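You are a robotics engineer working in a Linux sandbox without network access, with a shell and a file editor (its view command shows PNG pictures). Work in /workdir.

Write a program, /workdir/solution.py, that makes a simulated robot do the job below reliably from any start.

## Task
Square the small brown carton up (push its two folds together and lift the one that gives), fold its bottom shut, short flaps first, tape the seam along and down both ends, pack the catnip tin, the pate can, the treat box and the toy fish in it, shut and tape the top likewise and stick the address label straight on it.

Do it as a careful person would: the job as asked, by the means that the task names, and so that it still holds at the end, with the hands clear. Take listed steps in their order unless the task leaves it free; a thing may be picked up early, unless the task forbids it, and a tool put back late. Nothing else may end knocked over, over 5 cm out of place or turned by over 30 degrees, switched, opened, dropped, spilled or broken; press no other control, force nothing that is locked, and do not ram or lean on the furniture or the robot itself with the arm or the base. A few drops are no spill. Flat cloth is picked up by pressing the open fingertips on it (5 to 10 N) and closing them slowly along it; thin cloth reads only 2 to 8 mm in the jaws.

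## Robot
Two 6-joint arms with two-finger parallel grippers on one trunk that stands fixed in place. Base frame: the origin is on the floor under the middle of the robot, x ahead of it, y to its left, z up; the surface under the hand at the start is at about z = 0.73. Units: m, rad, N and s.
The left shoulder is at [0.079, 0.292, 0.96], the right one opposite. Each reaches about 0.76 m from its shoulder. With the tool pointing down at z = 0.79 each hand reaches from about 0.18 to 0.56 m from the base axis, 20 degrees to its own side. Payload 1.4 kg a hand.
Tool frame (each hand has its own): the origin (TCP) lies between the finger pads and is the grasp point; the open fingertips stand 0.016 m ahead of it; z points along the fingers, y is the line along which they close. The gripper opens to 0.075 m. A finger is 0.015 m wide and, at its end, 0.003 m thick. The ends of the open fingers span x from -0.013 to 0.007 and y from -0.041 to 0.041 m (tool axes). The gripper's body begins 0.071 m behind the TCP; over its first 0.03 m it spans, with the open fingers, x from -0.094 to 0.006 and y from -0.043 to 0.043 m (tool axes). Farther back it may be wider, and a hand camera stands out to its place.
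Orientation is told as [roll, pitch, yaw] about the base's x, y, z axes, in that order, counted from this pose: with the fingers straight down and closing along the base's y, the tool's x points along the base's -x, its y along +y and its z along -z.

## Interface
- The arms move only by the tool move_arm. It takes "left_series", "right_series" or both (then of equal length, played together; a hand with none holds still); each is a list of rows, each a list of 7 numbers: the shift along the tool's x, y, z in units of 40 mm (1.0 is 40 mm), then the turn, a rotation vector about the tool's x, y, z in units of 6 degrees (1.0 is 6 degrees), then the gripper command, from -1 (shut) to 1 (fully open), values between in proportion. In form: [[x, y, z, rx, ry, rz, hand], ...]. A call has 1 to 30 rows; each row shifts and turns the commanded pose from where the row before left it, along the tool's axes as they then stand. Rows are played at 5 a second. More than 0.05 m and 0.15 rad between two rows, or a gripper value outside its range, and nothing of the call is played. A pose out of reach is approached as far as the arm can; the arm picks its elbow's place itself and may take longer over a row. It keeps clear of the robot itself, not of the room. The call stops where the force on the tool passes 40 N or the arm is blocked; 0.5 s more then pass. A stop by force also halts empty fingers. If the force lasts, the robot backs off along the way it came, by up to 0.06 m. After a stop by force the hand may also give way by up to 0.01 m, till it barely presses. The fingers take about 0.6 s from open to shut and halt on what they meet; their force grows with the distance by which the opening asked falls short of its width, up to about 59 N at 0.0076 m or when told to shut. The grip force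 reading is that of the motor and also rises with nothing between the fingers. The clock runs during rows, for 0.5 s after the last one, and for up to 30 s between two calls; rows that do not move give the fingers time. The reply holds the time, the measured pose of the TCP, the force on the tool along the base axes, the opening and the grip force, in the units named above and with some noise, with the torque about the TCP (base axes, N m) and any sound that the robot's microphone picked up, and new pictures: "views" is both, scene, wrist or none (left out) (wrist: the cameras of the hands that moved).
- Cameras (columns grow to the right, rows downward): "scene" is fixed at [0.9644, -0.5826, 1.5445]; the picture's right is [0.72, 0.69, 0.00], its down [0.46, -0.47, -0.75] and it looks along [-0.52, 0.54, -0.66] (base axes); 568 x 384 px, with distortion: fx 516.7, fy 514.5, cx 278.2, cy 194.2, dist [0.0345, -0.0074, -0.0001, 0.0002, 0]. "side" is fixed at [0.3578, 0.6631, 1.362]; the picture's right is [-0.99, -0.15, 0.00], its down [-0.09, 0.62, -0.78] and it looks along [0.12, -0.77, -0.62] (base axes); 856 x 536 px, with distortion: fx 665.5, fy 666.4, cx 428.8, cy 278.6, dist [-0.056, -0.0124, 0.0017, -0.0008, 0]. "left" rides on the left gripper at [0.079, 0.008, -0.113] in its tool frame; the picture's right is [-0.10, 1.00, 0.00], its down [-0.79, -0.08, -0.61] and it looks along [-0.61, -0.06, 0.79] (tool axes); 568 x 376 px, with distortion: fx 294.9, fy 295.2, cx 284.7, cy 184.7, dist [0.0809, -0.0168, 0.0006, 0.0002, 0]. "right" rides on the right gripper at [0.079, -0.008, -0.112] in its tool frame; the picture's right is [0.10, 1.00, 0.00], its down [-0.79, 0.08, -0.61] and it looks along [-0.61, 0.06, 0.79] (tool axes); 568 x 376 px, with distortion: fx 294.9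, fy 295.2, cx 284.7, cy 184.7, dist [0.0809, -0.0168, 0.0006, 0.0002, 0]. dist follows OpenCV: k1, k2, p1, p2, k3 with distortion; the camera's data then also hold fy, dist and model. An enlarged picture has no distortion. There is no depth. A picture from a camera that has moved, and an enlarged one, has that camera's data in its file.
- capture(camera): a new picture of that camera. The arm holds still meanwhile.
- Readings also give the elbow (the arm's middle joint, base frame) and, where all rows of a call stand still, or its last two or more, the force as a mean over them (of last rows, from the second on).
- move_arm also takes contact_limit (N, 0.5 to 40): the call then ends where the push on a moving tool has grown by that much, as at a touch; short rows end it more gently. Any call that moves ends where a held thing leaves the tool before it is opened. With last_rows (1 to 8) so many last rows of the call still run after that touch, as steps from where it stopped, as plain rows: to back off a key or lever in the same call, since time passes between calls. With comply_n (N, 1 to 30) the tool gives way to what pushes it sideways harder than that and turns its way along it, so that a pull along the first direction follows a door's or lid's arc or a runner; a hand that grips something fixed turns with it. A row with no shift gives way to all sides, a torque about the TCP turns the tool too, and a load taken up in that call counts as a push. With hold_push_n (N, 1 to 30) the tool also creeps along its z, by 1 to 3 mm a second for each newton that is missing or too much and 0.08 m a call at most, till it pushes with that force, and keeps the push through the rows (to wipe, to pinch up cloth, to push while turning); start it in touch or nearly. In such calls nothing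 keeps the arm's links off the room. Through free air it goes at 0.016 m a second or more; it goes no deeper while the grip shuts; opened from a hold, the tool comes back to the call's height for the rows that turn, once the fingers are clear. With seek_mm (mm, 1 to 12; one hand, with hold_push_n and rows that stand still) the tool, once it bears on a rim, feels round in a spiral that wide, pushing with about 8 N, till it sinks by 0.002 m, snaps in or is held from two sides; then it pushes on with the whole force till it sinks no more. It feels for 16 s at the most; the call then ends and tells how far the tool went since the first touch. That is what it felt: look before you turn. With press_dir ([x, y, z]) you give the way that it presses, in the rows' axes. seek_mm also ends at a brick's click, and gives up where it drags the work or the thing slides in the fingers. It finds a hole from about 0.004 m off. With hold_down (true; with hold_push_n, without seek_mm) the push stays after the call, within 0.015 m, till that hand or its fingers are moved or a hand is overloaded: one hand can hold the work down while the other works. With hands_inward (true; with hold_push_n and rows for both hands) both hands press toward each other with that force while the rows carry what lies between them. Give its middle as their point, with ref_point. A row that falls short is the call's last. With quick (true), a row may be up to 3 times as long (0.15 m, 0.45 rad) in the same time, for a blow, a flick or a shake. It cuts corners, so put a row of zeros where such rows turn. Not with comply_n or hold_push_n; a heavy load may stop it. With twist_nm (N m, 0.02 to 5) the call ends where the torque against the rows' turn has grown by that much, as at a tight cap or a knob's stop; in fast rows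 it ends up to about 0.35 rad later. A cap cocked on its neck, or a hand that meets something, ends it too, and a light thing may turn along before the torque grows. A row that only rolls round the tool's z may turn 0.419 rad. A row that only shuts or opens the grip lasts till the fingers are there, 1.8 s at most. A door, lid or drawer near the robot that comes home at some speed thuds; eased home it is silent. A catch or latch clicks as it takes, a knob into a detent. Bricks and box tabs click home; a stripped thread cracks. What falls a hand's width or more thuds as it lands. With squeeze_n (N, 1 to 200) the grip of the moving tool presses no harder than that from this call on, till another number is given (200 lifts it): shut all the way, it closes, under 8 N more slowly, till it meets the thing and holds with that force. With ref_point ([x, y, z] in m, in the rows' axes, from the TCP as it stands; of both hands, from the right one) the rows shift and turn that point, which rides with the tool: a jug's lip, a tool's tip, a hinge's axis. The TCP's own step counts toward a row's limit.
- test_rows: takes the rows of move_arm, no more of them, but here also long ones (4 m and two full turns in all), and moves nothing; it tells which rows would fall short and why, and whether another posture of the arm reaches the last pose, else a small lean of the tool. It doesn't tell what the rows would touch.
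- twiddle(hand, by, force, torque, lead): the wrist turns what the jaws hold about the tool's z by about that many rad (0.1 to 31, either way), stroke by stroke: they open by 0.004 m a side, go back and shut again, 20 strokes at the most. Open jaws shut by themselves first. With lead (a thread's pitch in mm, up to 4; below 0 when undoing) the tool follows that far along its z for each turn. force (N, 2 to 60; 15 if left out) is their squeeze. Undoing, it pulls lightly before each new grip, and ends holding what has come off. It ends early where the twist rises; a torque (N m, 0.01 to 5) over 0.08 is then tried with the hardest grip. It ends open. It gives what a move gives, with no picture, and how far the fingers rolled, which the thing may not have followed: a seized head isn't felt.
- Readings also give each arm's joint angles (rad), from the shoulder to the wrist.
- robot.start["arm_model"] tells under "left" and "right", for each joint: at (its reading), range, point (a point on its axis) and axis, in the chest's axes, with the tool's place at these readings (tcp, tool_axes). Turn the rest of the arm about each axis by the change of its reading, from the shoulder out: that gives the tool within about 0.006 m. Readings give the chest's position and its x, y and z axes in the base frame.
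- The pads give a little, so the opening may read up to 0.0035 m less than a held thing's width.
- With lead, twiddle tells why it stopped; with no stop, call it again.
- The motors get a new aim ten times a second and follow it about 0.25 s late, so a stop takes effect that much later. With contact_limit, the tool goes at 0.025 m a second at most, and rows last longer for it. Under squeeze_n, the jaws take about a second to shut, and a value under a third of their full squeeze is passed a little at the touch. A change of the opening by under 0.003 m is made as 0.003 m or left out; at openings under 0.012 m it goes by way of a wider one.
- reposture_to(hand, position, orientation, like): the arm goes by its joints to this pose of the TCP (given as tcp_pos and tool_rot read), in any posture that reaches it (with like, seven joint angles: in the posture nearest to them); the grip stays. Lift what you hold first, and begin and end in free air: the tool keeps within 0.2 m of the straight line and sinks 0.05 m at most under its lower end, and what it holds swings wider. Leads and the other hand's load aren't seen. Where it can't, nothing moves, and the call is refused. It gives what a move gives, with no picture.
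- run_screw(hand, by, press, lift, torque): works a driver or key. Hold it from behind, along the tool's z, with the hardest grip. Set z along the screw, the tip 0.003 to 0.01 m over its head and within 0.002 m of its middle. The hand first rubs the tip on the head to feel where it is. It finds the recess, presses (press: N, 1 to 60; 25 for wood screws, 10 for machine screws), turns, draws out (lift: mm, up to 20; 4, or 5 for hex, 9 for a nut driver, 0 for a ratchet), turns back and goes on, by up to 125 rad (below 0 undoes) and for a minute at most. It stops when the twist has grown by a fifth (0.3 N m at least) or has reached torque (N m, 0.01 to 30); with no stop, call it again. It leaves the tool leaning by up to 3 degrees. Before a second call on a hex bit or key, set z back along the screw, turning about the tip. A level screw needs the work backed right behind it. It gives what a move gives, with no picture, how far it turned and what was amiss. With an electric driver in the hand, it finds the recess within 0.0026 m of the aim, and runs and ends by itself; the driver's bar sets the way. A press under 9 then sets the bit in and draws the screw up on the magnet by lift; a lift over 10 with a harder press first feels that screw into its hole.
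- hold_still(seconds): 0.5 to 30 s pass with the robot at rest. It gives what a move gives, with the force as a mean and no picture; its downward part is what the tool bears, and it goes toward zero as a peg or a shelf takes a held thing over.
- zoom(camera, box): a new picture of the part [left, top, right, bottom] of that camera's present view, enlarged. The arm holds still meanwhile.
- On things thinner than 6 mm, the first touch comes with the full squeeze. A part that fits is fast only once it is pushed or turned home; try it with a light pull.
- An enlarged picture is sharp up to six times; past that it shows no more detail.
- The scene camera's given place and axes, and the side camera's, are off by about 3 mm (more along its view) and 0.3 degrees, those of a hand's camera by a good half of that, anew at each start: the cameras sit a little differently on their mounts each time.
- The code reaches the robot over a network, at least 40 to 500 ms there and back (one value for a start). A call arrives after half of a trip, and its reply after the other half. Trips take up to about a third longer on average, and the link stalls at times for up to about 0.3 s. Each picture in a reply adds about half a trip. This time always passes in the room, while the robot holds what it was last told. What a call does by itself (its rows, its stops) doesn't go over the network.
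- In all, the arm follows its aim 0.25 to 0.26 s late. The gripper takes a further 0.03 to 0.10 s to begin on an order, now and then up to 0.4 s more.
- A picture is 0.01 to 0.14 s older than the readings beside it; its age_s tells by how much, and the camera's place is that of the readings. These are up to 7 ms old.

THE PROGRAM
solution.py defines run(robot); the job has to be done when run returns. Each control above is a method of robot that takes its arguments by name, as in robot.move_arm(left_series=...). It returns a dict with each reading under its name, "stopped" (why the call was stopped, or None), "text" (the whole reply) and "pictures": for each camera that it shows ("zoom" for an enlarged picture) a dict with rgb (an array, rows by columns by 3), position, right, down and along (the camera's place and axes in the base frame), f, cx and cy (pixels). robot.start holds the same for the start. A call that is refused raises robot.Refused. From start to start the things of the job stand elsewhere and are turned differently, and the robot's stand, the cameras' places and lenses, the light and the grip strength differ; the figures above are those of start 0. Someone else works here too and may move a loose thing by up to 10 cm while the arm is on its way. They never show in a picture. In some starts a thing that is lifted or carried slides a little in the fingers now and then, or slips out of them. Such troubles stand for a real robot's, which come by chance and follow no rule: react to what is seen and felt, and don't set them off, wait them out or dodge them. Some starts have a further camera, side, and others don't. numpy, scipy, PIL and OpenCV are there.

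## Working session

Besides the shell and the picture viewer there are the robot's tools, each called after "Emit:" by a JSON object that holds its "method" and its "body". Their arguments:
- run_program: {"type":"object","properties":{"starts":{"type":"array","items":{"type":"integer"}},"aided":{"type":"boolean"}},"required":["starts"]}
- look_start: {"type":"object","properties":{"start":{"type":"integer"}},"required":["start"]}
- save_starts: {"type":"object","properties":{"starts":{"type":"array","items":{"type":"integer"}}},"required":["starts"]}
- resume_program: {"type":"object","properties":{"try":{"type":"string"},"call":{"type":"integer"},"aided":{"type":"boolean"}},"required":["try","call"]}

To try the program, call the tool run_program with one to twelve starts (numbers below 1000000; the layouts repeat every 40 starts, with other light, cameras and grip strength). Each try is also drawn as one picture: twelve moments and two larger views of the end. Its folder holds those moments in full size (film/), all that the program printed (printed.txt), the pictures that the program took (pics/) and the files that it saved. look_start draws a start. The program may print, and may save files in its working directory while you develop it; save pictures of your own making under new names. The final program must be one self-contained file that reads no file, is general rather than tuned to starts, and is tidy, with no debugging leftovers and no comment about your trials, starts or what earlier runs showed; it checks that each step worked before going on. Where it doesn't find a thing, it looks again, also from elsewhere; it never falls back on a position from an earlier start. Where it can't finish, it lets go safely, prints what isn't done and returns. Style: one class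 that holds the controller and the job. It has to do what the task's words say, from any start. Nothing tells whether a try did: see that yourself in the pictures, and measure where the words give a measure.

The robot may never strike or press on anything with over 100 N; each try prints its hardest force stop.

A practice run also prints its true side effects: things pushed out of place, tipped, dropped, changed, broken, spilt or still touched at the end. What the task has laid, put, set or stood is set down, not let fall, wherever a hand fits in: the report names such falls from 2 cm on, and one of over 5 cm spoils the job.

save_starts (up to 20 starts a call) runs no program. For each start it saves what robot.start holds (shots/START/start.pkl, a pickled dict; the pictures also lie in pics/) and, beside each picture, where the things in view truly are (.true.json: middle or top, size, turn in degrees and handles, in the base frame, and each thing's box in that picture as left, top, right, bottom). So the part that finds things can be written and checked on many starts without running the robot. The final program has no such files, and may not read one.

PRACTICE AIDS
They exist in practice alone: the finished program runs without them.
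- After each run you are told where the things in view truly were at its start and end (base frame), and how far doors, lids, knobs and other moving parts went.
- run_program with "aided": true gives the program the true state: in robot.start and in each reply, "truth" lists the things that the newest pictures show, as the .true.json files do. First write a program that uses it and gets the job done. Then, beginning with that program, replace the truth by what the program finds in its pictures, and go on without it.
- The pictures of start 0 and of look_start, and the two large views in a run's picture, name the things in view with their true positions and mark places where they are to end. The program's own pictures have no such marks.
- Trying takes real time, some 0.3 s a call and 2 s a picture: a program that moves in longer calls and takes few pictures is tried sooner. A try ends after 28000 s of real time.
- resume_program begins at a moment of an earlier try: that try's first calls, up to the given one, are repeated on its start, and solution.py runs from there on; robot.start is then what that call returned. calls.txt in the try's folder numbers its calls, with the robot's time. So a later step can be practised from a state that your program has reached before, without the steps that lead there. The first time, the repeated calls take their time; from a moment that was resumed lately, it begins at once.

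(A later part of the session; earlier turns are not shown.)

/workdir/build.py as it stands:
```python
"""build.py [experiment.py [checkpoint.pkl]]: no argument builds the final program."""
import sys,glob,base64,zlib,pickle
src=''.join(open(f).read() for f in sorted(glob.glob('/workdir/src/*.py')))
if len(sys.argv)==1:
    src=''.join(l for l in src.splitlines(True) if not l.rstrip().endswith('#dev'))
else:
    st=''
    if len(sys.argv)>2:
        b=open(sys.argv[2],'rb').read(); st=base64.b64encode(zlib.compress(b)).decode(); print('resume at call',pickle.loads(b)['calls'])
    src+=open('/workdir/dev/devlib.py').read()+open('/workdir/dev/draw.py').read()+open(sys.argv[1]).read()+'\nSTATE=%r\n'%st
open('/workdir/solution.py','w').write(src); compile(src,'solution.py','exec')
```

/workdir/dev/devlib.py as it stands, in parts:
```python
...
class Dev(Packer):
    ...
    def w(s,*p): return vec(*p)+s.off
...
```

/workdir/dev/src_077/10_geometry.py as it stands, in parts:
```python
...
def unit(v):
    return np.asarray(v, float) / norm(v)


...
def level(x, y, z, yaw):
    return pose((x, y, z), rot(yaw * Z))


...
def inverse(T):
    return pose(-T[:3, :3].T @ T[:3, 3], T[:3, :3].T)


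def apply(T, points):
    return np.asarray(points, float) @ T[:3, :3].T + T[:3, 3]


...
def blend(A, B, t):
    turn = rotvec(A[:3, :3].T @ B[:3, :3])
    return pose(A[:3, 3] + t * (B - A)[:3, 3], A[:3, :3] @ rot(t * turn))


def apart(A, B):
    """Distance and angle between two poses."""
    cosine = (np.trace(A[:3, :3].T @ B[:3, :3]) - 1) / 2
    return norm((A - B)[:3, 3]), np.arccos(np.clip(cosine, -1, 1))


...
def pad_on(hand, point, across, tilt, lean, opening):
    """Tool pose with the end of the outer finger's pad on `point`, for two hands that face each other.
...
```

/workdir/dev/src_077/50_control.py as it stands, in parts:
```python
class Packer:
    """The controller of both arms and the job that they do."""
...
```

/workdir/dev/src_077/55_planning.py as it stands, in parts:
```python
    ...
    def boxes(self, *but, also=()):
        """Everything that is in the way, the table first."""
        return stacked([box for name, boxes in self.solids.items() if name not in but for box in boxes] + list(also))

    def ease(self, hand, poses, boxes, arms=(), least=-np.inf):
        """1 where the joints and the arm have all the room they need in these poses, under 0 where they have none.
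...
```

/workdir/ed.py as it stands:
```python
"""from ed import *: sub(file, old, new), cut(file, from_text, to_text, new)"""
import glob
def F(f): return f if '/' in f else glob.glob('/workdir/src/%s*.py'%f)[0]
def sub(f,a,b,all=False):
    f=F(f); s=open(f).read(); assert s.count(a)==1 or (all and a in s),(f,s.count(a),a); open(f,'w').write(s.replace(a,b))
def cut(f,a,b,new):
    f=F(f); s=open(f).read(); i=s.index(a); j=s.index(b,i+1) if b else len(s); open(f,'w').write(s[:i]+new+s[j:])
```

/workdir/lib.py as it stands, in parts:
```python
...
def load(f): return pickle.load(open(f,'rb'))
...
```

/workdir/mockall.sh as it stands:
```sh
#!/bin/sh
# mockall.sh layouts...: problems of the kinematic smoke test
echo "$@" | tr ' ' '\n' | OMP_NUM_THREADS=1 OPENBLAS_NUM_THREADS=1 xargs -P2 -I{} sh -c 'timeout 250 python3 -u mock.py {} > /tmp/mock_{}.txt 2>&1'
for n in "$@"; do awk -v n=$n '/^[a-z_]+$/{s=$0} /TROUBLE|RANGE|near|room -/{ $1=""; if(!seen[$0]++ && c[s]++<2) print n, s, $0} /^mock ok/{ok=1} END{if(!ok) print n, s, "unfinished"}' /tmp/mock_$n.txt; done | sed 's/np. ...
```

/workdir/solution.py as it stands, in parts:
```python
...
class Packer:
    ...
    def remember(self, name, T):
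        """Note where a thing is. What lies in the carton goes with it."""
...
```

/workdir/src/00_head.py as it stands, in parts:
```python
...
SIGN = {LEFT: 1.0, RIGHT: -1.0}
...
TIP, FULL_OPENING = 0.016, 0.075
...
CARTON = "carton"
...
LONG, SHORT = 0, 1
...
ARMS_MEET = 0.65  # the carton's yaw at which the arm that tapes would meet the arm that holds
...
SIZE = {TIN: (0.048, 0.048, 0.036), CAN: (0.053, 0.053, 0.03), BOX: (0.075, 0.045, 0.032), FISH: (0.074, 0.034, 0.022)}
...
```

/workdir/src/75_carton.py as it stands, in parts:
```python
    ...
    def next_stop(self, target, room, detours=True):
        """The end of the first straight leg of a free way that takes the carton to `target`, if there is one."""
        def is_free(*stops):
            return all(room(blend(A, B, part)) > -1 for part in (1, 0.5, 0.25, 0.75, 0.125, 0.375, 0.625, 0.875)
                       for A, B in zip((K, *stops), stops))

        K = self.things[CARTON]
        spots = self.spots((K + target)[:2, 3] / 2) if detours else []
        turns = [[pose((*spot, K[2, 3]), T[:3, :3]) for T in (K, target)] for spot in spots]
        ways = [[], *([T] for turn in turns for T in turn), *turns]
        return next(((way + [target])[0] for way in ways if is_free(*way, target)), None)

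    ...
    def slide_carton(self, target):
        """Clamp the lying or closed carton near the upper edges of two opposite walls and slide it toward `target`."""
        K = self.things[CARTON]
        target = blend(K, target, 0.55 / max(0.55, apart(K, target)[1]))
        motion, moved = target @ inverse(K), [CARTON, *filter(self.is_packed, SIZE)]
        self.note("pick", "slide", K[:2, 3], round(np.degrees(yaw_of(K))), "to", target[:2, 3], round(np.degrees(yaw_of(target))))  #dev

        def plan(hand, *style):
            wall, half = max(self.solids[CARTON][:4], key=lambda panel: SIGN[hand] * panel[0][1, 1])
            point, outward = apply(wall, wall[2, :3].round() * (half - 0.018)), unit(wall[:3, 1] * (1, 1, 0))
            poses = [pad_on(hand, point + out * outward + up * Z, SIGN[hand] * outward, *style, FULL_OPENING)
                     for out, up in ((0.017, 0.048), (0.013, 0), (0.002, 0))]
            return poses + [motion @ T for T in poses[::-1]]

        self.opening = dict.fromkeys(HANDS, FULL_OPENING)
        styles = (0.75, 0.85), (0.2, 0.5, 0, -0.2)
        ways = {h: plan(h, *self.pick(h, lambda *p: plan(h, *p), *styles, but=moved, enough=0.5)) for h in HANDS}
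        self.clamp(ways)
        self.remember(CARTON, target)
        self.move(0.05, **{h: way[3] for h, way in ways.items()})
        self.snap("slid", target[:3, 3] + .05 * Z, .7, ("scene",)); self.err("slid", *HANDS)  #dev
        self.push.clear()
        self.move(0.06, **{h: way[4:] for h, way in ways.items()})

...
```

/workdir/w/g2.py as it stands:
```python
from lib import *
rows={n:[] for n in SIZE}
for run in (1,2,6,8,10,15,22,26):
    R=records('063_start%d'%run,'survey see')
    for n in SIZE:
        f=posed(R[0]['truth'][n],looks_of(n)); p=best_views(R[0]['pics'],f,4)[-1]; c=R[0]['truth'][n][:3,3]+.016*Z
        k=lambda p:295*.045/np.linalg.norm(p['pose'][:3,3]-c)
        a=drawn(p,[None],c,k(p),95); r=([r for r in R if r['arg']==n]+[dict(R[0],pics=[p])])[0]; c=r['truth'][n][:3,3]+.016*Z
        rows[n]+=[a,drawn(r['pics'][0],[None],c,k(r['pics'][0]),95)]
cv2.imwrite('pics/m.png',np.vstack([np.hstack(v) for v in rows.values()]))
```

```bash
cd /workdir; awk '/^tape_end/{p=1} /^turn_over|^put_gun/{p=0} p' /tmp/mock_21.txt | cut -c1-120; echo; awk '/^tape_end/{p=1} /^turn_over|^put_gun/{p=0} p' /tmp/mock_30.txt | cut -c1-150
```

```text
tape_end
  196 pick slide [0.408 0.039] 27 to [ 0.452 -0.023] 0
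  196 pick left 1 [0.75, 0.2]
  196 pick right 0.6 [0.75, 0.2]
  205 pick place 0.83 False [0.396 0.04 ] 0.4 now -6.99
  205 pick slide [ 0.454 -0.012] 1 to [0.396 0.04 ] 23
  205 pick left 1 [0.75, 0.2]
  205 pick right 1 [0.75, 0.2]
  214 pick slide [0.401 0.036] 25 to [0.448 0.105] 44
  214 pick left 1 [0.75, 0.2]
  214 pick right -4.73 [0.75, 0.5]
  214 pick place 0.83 False [0.396 0.04 ] 0.4 now 0.83
  214 pick place 0.83 False [0.396 0.04 ] 0.4 now 0.83
  220 travel left room -0.007215506513989826
  222 pick tape 0.83 [0.06, 0, 1.1, 0.95] [0, -0.06, 1.3, 0.95]
  222 pick right 1 [0.4]
tape_end
  495 pick slide [0.417 0.037] 26 to [0.436 0.093] 34
  495 pick left 1 [0.75, 0.2]
  495 pick right 1 [0.75, 0.5]
  504 pick place 0.83 False [0.396 0.04 ] 0.4 now 0.53
  504 pick slide [0.437 0.085] 34 to [0.477 0.125] 53
  504 pick left 1 [0.75, 0.2]
  504 pick right -7.85 [0.75, 0.5]
  504 pick place 0.83 False [0.396 0.04 ] 0.4 now 0.53
  504 pick place 0.83 False [0.396 0.04 ] 0.4 now 0.53
  510 travel left room -0.007365820118432068
  512 pick tape 0.53 [0.06, 0, 1.22, 0.95] [0, -0.06, 1.3, 0.95]
  512 pick right 0.57 [0.4]

tape_end
  185 pick slide [0.428 0.038] 24 to [ 0.417 -0.005] 3
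  185 pick left 1 [0.75, 0.2]
  185 pick right 0.74 [0.75, 0.2]
  194 pick place 0.83 False [0.404 0.04 ] 0.4 now -3.34
  194 pick slide [ 0.411 -0.001] 7 to [0.404 0.04 ] 23
  194 pick left 1 [0.75, 0.2]
  194 pick right 1 [0.75, 0.2]
  203 pick slide [0.406 0.051] 25 to [0.448 0.001] 48
  203 pick left 1 [0.75, 0.2]
  203 pick right -4.66 [0.75, 0.5]
  203 pick place 0.83 False [0.404 0.04 ] 0.4 now 0.83
  203 pick place 0.83 False [0.404 0.04 ] 0.4 now 0.83
  209 travel left room -0.009032276642802727
  211 pick tape 0.83 [0.06, 0, 1.1, 0.95] [0, -0.06, 1.3, 0.95]
  211 pick right 1 [0.4]
tape_end
  476 pick slide [0.417 0.039] 23 to [0.39  0.029] 51
  476 pick left 1 [0.75, 0.2]
  476 pick right 1 [0.75, 0.5]
  485 pick place 0.83 False [0.404 0.04 ] 0.4 now -2.8
  485 pick slide [0.402 0.029] 53 to [0.404 0.04 ] 23
  485 pick left -5.7 [0.75, 0.5]
  485 TROUBLE the left arm has no room for its next move require < pick < slide_carton < g < carry < achieve
  486 pick slide [0.402 0.029] 53 to [0.404 0.04 ] 23
  486 pick left -5.7 [0.75, 0.5]
  486 TROUBLE the left arm has no room for its next move require < pick < slide_carton < g < carry < achieve
  487 pick slide [0.402 0.029] 53 to [0.404 0.04 ] 23
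  487 pick left -5.7 [0.75, 0.5]
  487 TROUBLE the left arm has no room for its next move require < pick < slide_carton < g < carry < achieve
  488 pick slide [0.402 0.029] 53 to [0.404 0.04 ] 23
  488 pick left -5.7 [0.75, 0.5]
  488 TROUBLE the left arm has no room for its next move require < pick < slide_carton < g < carry < achieve
  489 pick slide [0.402 0.029] 53 to [0.404 0.04 ] 23
  489 pick left -5.7 [0.75, 0.5]
  489 TROUBLE the left arm has no room for its next move require < pick < slide_carton < g < carry < achieve
  490 pick slide [0.402 0.029] 53 to [0.404 0.04 ] 23
  490 pick left -5.7 [0.75, 0.5]
  490 TROUBLE the left arm has no room for its next move require < pick < slide_carton < g < carry < achieve
  491 pick slide [0.402 0.029] 53 to [0.404 0.04 ] 23
  491 pick left -5.7 [0.75, 0.5]
  491 TROUBLE the left arm has no room for its next move require < pick < slide_carton < g < carry < achieve
other exception occurred:

Traceback (most recent call last):
  File "/workdir/solution.py", line 2739, in run
    try: experiment(s)
         ~~~~~~~~~~^^^
  File "/workdir/solution.py", line 2857, in experiment
    if n=='tape_end': provoke(s)
                      ~~~~~~~^^^
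  File "/workdir/solution.py", line 2883, in provoke
    s.bring_carton(s.taping_ease,*TAPING_PLACE)
    ~~~~~~~~~~~~~~^^^^^^^^^^^^^^^^^^^^^^^^^^^^^
  File "/workdir/solution.py", line 1730, in bring_carton
    self.achieve(is_there, carry, tries=9)
    ~~~~~~~~~~~~^^^^^^^^^^^^^^^^^^^^^^^^^^
  File "/workdir/solution.py", line 2609, in achieve
    self.troubled(complaint)  #dev
    ~~~~~~~~~~~~~^^^^^^^^^^^
  File "/workdir/solution.py", line 2717, in troubled
    if s.troubles>=PATIENCE: raise KeyError('too much trouble')
                             ^^^^^^^^^^^^^^^^^^^^^^^^^^^^^^^^^^
KeyError: 'too much trouble'

mock ok 495 calls 1127 s
```

```bash
cd /workdir; sed -n '/def ease/,/def travel/p' src/55*; cat > w/n4.py <<'E'
from w.pd import *
def state(f):
    s=Packer.__new__(Packer); s.__dict__.update(load(f)); s.note=lambda *a:None; return s
for ck in ('runs/075_start96/ck_7.pkl','runs/075_start96/ck_12.pkl'):
  s=state(ck); s.opening=dict.fromkeys(HANDS,FULL_OPENING); z=s.things[CARTON][2,3]; target=level(.4,.04,z,.4); print(ck,s.front)
  for yaw in (-25,-10,5,23,40,50,60,75):
    row=[]
    for x,y in ((.34,.04),(.4,-.05),(.4,.13),(.47,-.02),(.49,.04),(.47,.11)):
      K=level(x,y,z,np.radians(yaw)); s.remember(CARTON,K); boxes=s.boxes(CARTON,*SIZE)
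      def plan(hand,part,pair,*style):
        wall,half=max(s.solids[CARTON][pair:4:2],key=lambda panel:SIGN[hand]*panel[0][1,1])
        point,outward=apply(wall,wall[2,:3].round()*(half-.018)),unit(wall[:3,1]*(1,1,0))
        poses=[pad_on(hand,point+out*outward+up*Z,SIGN[hand]*outward,*style,FULL_OPENING) for out,up in ((.017,.048),(.013,0),(.002,0))]
        M=blend(K,target,part*.55/max(.55,apart(K,target)[1]))@inverse(K)
        return poses+[M@T for T in poses[::-1]]
      best=(-9,)
      for pair in (0,1):
        if abs(K[1,1-pair])<.4: continue
        for part in (1,.5):
          r=[s.best(lambda least,*p:s.ease(h,plan(h,part,pair,*p),boxes,least=least),(.75,.85,.6,.45),(.2,.5,0,-.2,.8,-.5,1.1,-.8),enough=.5) for h in HANDS]
          e=min(r[0][0],r[1][0],.5)
          if e>best[0]: best=(e,pair,part,r[0][1],r[1][1])
      row.append('%4.1f p%d %.1f %s'%(*best[:3],'/'.join('%.2f,%.1f'%tuple(b) for b in best[3:])) if len(best)>1 else 'none')
    print(yaw,' | '.join(row))
E
./r w/n4.py
```

```text
    def ease(self, hand, poses, boxes, arms=(), least=-np.inf):
        """1 where the joints and the arm have all the room they need in these poses, under 0 where they have none.

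        The fingertips and what they hold may touch the table. The reckoning is cut short once it is under `least`.
        """
        postures = [self.posture(hand, T) for T in poses]
        offsets = self.errors[hand][:6] * (0, 0, 0, 1, 1, 1)
        ease = min(1, min(joint_margin(q + offset) for q in postures for offset in (0, offsets)) / EASY_MARGIN)
        for q in postures:
            if ease <= least:
                break
            balls = self.balls(hand, q)
            gaps = ball_gaps(balls, boxes)
            gaps[0, :12] += np.repeat((1, 0.018, 0.008), 4)
            gaps[0, HAND_BALLS:-LINK_BALLS] = 1
            ease = min(ease, min([gaps.min()] + [gap_between(balls, arm) for arm in arms]) / EASY_GAP)
        return ease

    @staticmethod
    def best(rate, *choices, enough=0.97):
        """The best rating and the picks that give it, one from each list; the first that are good `enough` will do."""
        top, chosen = -np.inf, None
        for picks in itertools.product(*choices):
            rating = rate(top + 0.02, *picks)
            if rating > top + 0.02:
                top, chosen = rating, picks
            if top >= enough:
                break
        return top, chosen

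    def pick(self, hand, plan, *choices, but=(), also=(), enough=0.97):
        """The choices for which `plan` gives the easiest poses."""
        boxes = self.boxes(*but, also=also)
        ease, picks = self.best(lambda least, *p: self.ease(hand, plan(*p), boxes, least=least),
                                *choices, enough=enough)
        self.note("pick", hand, round(ease, 2), picks)  #dev
        require(ease >= 0, f"the {hand} arm has no room for its next move")
        return picks

    def way_room(self, hand, stops, boxes, arm, least):
        """By how much an arm has more room than it needs on its way through these postures."""
        legs = [np.linspace(a, b, 1 + int(abs(b - a) @ JOINT_REACH / 0.015), endpoint=False)
                for a, b in zip(stops, stops[1:])]
        way = np.vstack(legs + [stops[-1]])

        def gap(q):
            balls = self.balls(hand, q)
            return min(ball_gaps(balls, boxes).min(), gap_between(balls, arm))

        count = np.arange(len(way))
        needs = np.minimum(np.minimum(gap(way[0]) + 0.002 * count, gap(way[-1]) + 0.002 * count[::-1]) - 0.004, 0.025)
        room = np.inf
        for i in np.argsort(count % 4, kind="stable"):
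            room = min(room, gap(way[i]) - needs[i])
            if room <= least:
                break
        return room

    def route(self, hand, end):
        """The shortest way of an arm to a posture round whatever is in the way: its spare room, and its stops."""
        begin, boxes, arm = self.goal[hand], self.boxes(), self.balls(OTHER[hand])
        lifts = [lift * vec(0, -1, 0, 0, 0, 0) for lift in (0, 0.15, 0.3, 0.5, 0.8)]
        detours = np.random.default_rng(0).normal(vec(0, -0.3, 0, 0, 0, 0), 0.4, (200, 6))
        ways = [[begin + a, end + b] for a in lifts for b in lifts] + [[(begin + end) / 2 + d] for d in detours[:100]]
        ways += [[begin + a / 2, end + b / 2] for a, b in zip(detours, detours[::-1])]
        ways = [np.array([begin, *np.clip(way, JOINT_LOW, JOINT_HIGH), end]) for way in ways]
        ways = [stops for stops in ways if min(map(joint_margin, stops[1:-1])) > -0.01]
        most, chosen = -np.inf, None
        for stops in sorted(ways, key=lambda stops: norm(np.diff(stops, axis=0) * JOINT_REACH, axis=1).sum()):
            room = self.way_room(hand, stops, boxes, arm, most)
            if room > most:
                most, chosen = room, stops
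            if most >= 0:
                break
        return most, chosen

    def travel(self, hand, end):
runs/075_start96/ck_7.pkl 0.2780000000000002
-25  0.5 p0 1.0 0.75,0.2/0.75,0.2 |  0.5 p0 1.0 0.75,0.5/0.75,0.2 |  0.5 p0 1.0 0.75,0.5/0.75,0.2 |  0.5 p0 1.0 0.75,0.5/0.75,0.2 |  0.5 p0 1.0 0.75,0.8/0.75,0.2 |  0.5 p0 1.0 0.75,0.8/0.75,0.2
-10  0.5 p0 1.0 0.75,0.2/0.75,0.2 |  0.5 p0 1.0 0.75,0.2/0.75,0.2 |  0.5 p0 1.0 0.75,0.2/0.75,0.2 |  0.5 p0 1.0 0.75,0.2/0.75,0.2 |  0.5 p0 1.0 0.75,0.5/0.75,0.2 |  0.5 p0 1.0 0.75,0.5/0.75,0.2
5  0.5 p0 1.0 0.75,0.2/0.75,0.2 |  0.5 p0 1.0 0.75,0.2/0.75,0.2 |  0.5 p0 1.0 0.75,0.2/0.75,0.2 |  0.5 p0 1.0 0.75,0.2/0.75,0.2 |  0.5 p0 1.0 0.75,0.2/0.75,0.2 |  0.5 p0 1.0 0.75,0.2/0.75,0.2
23  0.5 p0 1.0 0.75,0.2/0.75,0.2 |  0.5 p0 1.0 0.75,0.2/0.75,0.2 |  0.5 p0 1.0 0.75,0.2/0.75,0.2 |  0.5 p0 1.0 0.75,0.2/0.75,0.5 |  0.5 p0 1.0 0.75,0.2/0.75,0.5 |  0.5 p0 1.0 0.75,0.2/0.75,0.5
40  0.5 p0 1.0 0.75,0.2/0.75,0.5 |  0.5 p0 1.0 0.75,0.2/0.75,0.5 |  0.5 p0 1.0 0.75,0.2/0.75,0.5 |  0.5 p0 1.0 0.75,0.2/0.75,0.8 |  0.5 p0 1.0 0.75,0.2/0.75,0.8 |  0.5 p0 1.0 0.75,0.2/0.75,0.8
50  0.5 p0 1.0 0.75,0.2/0.75,0.5 |  0.5 p0 1.0 0.75,0.2/0.75,0.8 |  0.5 p0 1.0 0.75,0.2/0.75,0.8 |  0.5 p0 1.0 0.75,0.2/0.75,1.1 |  0.5 p0 1.0 0.75,0.2/0.75,1.1 |  0.5 p0 1.0 0.75,0.2/0.75,1.1
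60  0.5 p0 1.0 0.75,0.2/0.75,0.8 |  0.5 p0 1.0 0.75,0.2/0.60,0.8 |  0.5 p0 1.0 0.75,0.2/0.75,1.1 |  0.5 p0 1.0 0.75,0.2/0.60,1.1 |  0.5 p0 1.0 0.75,0.2/0.45,1.1 |  0.5 p0 1.0 0.75,0.2/0.60,1.1
75  0.5 p1 1.0 0.75,1.1/0.75,0.2 |  0.5 p1 1.0 0.75,1.1/0.75,0.2 |  0.5 p1 1.0 0.60,0.8/0.75,0.2 |  0.5 p1 1.0 0.75,1.1/0.75,0.2 |  0.5 p1 1.0 0.60,0.8/0.75,0.2 |  0.5 p1 1.0 0.60,1.1/0.75,0.2
runs/075_start96/ck_12.pkl 0.2780000000000002
-25  0.5 p0 1.0 0.75,0.2/0.75,0.2 |  0.5 p0 1.0 0.75,0.2/0.75,0.2 |  0.5 p0 1.0 0.75,0.5/0.75,0.2 |  0.5 p0 1.0 0.75,0.5/0.75,0.2 |  0.5 p0 1.0 0.75,0.5/0.75,0.2 |  0.5 p0 1.0 0.75,0.5/0.75,0.2
-10  0.5 p0 1.0 0.75,0.2/0.75,0.2 |  0.5 p0 1.0 0.75,0.2/0.75,0.2 |  0.5 p0 1.0 0.75,0.2/0.75,0.2 |  0.5 p0 1.0 0.75,0.2/0.75,0.2 |  0.5 p0 1.0 0.75,0.2/0.75,0.2 |  0.5 p0 1.0 0.75,0.2/0.75,0.2
5  0.5 p0 1.0 0.75,0.2/0.75,0.2 |  0.5 p0 1.0 0.75,0.2/0.75,0.2 |  0.5 p0 1.0 0.75,0.2/0.75,0.2 |  0.5 p0 1.0 0.75,0.2/0.75,0.2 |  0.5 p0 1.0 0.75,0.2/0.75,0.2 |  0.5 p0 1.0 0.75,0.2/0.75,0.2
23  0.5 p0 1.0 0.75,0.2/0.75,0.2 |  0.5 p0 1.0 0.75,0.2/0.75,0.2 |  0.5 p0 1.0 0.75,0.2/0.75,0.2 |  0.5 p0 1.0 0.75,0.2/0.75,0.2 |  0.5 p0 1.0 0.75,0.2/0.75,0.5 |  0.5 p0 1.0 0.75,0.2/0.75,0.5
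40  0.5 p0 1.0 0.75,0.2/0.75,0.2 |  0.5 p0 1.0 0.75,0.2/0.75,0.5 |  0.5 p0 1.0 0.75,0.2/0.75,0.5 |  0.5 p0 1.0 0.75,0.2/0.75,0.8 |  0.5 p0 1.0 0.75,0.2/0.75,0.8 |  0.5 p0 1.0 0.75,0.2/0.75,0.8
50  0.5 p0 1.0 0.75,0.2/0.75,0.5 |  0.5 p0 1.0 0.75,0.2/0.75,0.8 |  0.5 p0 1.0 0.75,0.2/0.75,0.8 |  0.5 p0 1.0 0.75,0.2/0.75,0.8 |  0.5 p0 1.0 0.75,0.2/0.75,1.1 |  0.5 p0 1.0 0.75,0.2/0.75,1.1
60  0.5 p0 1.0 0.75,0.2/0.75,0.5 |  0.5 p0 1.0 0.75,0.2/0.60,0.8 |  0.5 p0 1.0 0.75,0.2/0.75,1.1 |  0.5 p0 1.0 0.75,0.2/0.60,1.1 |  0.5 p0 1.0 0.75,0.2/0.45,0.8 |  0.5 p0 1.0 0.75,0.2/0.60,1.1
75  0.5 p1 1.0 0.75,0.8/0.75,0.2 |  0.5 p1 1.0 0.75,0.8/0.75,0.2 |  0.5 p1 1.0 0.60,0.8/0.75,0.2 |  0.5 p1 1.0 0.75,0.8/0.75,0.2 |  0.5 p1 1.0 0.75,1.1/0.75,0.2 |  0.5 p1 1.0 0.60,0.8/0.75,0.2
```

```bash
cd /workdir; python3 - <<'E'
from ed import *
sub('75','''            wall, half = max(self.solids[CARTON][:4], key=lambda panel: SIGN[hand] * panel[0][1, 1])
''','''            wall, half = max(self.solids[CARTON][pair:4:2], key=lambda panel: SIGN[hand] * panel[0][1, 1])
''')
sub('75','''        K = self.things[CARTON]
        target = blend(K, target, 0.55 / max(0.55, apart(K, target)[1]))
''','''        K = self.things[CARTON]
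        pair = LONG if abs(self.solids[CARTON][LONG][0][1, 1]) > 0.42 else SHORT
        target = blend(K, target, 0.55 / max(0.55, apart(K, target)[1]))
''')
sub('75','styles = (0.75, 0.85), (0.2, 0.5, 0, -0.2)','styles = (0.75, 0.85, 0.6, 0.45), (0.2, 0.5, 0, -0.2, 0.8, 1.1)')
E
grep -n "def carton_panels" -A22 src/15*; python3 build.py dev/g2.py; NOISE=1 sh mockall.sh 21 30 7 16 | grep -v "travel left"; grep -h "pick slide\|provoke" /tmp/mock_21.txt /tmp/mock_30.txt | cut -c1-100
```

```text
53:def carton_panels(K, shear, flaps):
54-    """The four walls, then the flaps of the end that is worked on, then the other flaps; long and short in turn.
55-
56-    K has x along the long walls and z toward the end that is worked on. A panel's y points out of the carton.
57-    """
58-    c, s = np.cos(shear), np.sin(shear)
59-    long = level(-WIDTH / 2 * c, -WIDTH / 2 * s - BOARD / 2, 0, np.pi), LENGTH / 2, LONG_HINGE
60-    short = level(LENGTH / 2 + BOARD / 2 * s, -BOARD / 2 * c, 0, np.pi + shear), WIDTH / 2, SHORT_HINGE
61-    sides = [(K @ half_turn @ T, half, hinge) for half_turn in (np.eye(4), np.diag([-1.0, -1, 1, 1]))
62-             for T, half, hinge in (long, short)]
63-    panels = [(T, vec(half, BOARD / 2, hinge)) for T, half, hinge in sides]
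64-    for end, angles in zip((1, -1), flaps):
65-        panels += [(T @ pose(end * hinge * Z, rot(end * angle * X)) @ pose(end * FLAP / 2 * Z),
66-                    vec(half - SLOT, BOARD / 2, FLAP / 2)) for (T, half, hinge), angle in zip(sides, angles)]
67-    return panels
30 stick_label  near {'arms': 1}
7 stick_label  near {'arms': -1}
16 stick_label  near {'arms': -1}
  196 pick slide [0.408 0.039] 27 to [ 0.452 -0.023] 0
  205 pick slide [ 0.454 -0.012] 1 to [0.396 0.04 ] 23
  214 pick slide [0.401 0.036] 25 to [0.448 0.105] 44
  223 pick slide [0.447 0.107] 44 to [0.396 0.04 ] 23
  513 pick slide [0.399 0.034] 24 to [0.422 0.066] 43
  522 pick slide [0.417 0.062] 45 to [0.396 0.04 ] 23
  531 pick slide [0.382 0.042] 22 to [0.431 0.074] 13
  185 pick slide [0.428 0.038] 24 to [ 0.417 -0.005] 3
  194 pick slide [ 0.411 -0.001] 7 to [0.404 0.04 ] 23
  203 pick slide [0.406 0.051] 25 to [0.448 0.001] 48
  212 pick slide [ 0.453 -0.003] 51 to [0.404 0.04 ] 23
  494 pick slide [0.425 0.037] 26 to [0.466 0.086] 42
  503 pick slide [0.467 0.079] 42 to [0.404 0.04 ] 23
  512 pick slide [0.399 0.041] 24 to [0.441 0.04 ] 48
  521 pick slide [0.436 0.035] 50 to [0.404 0.04 ] 23
```

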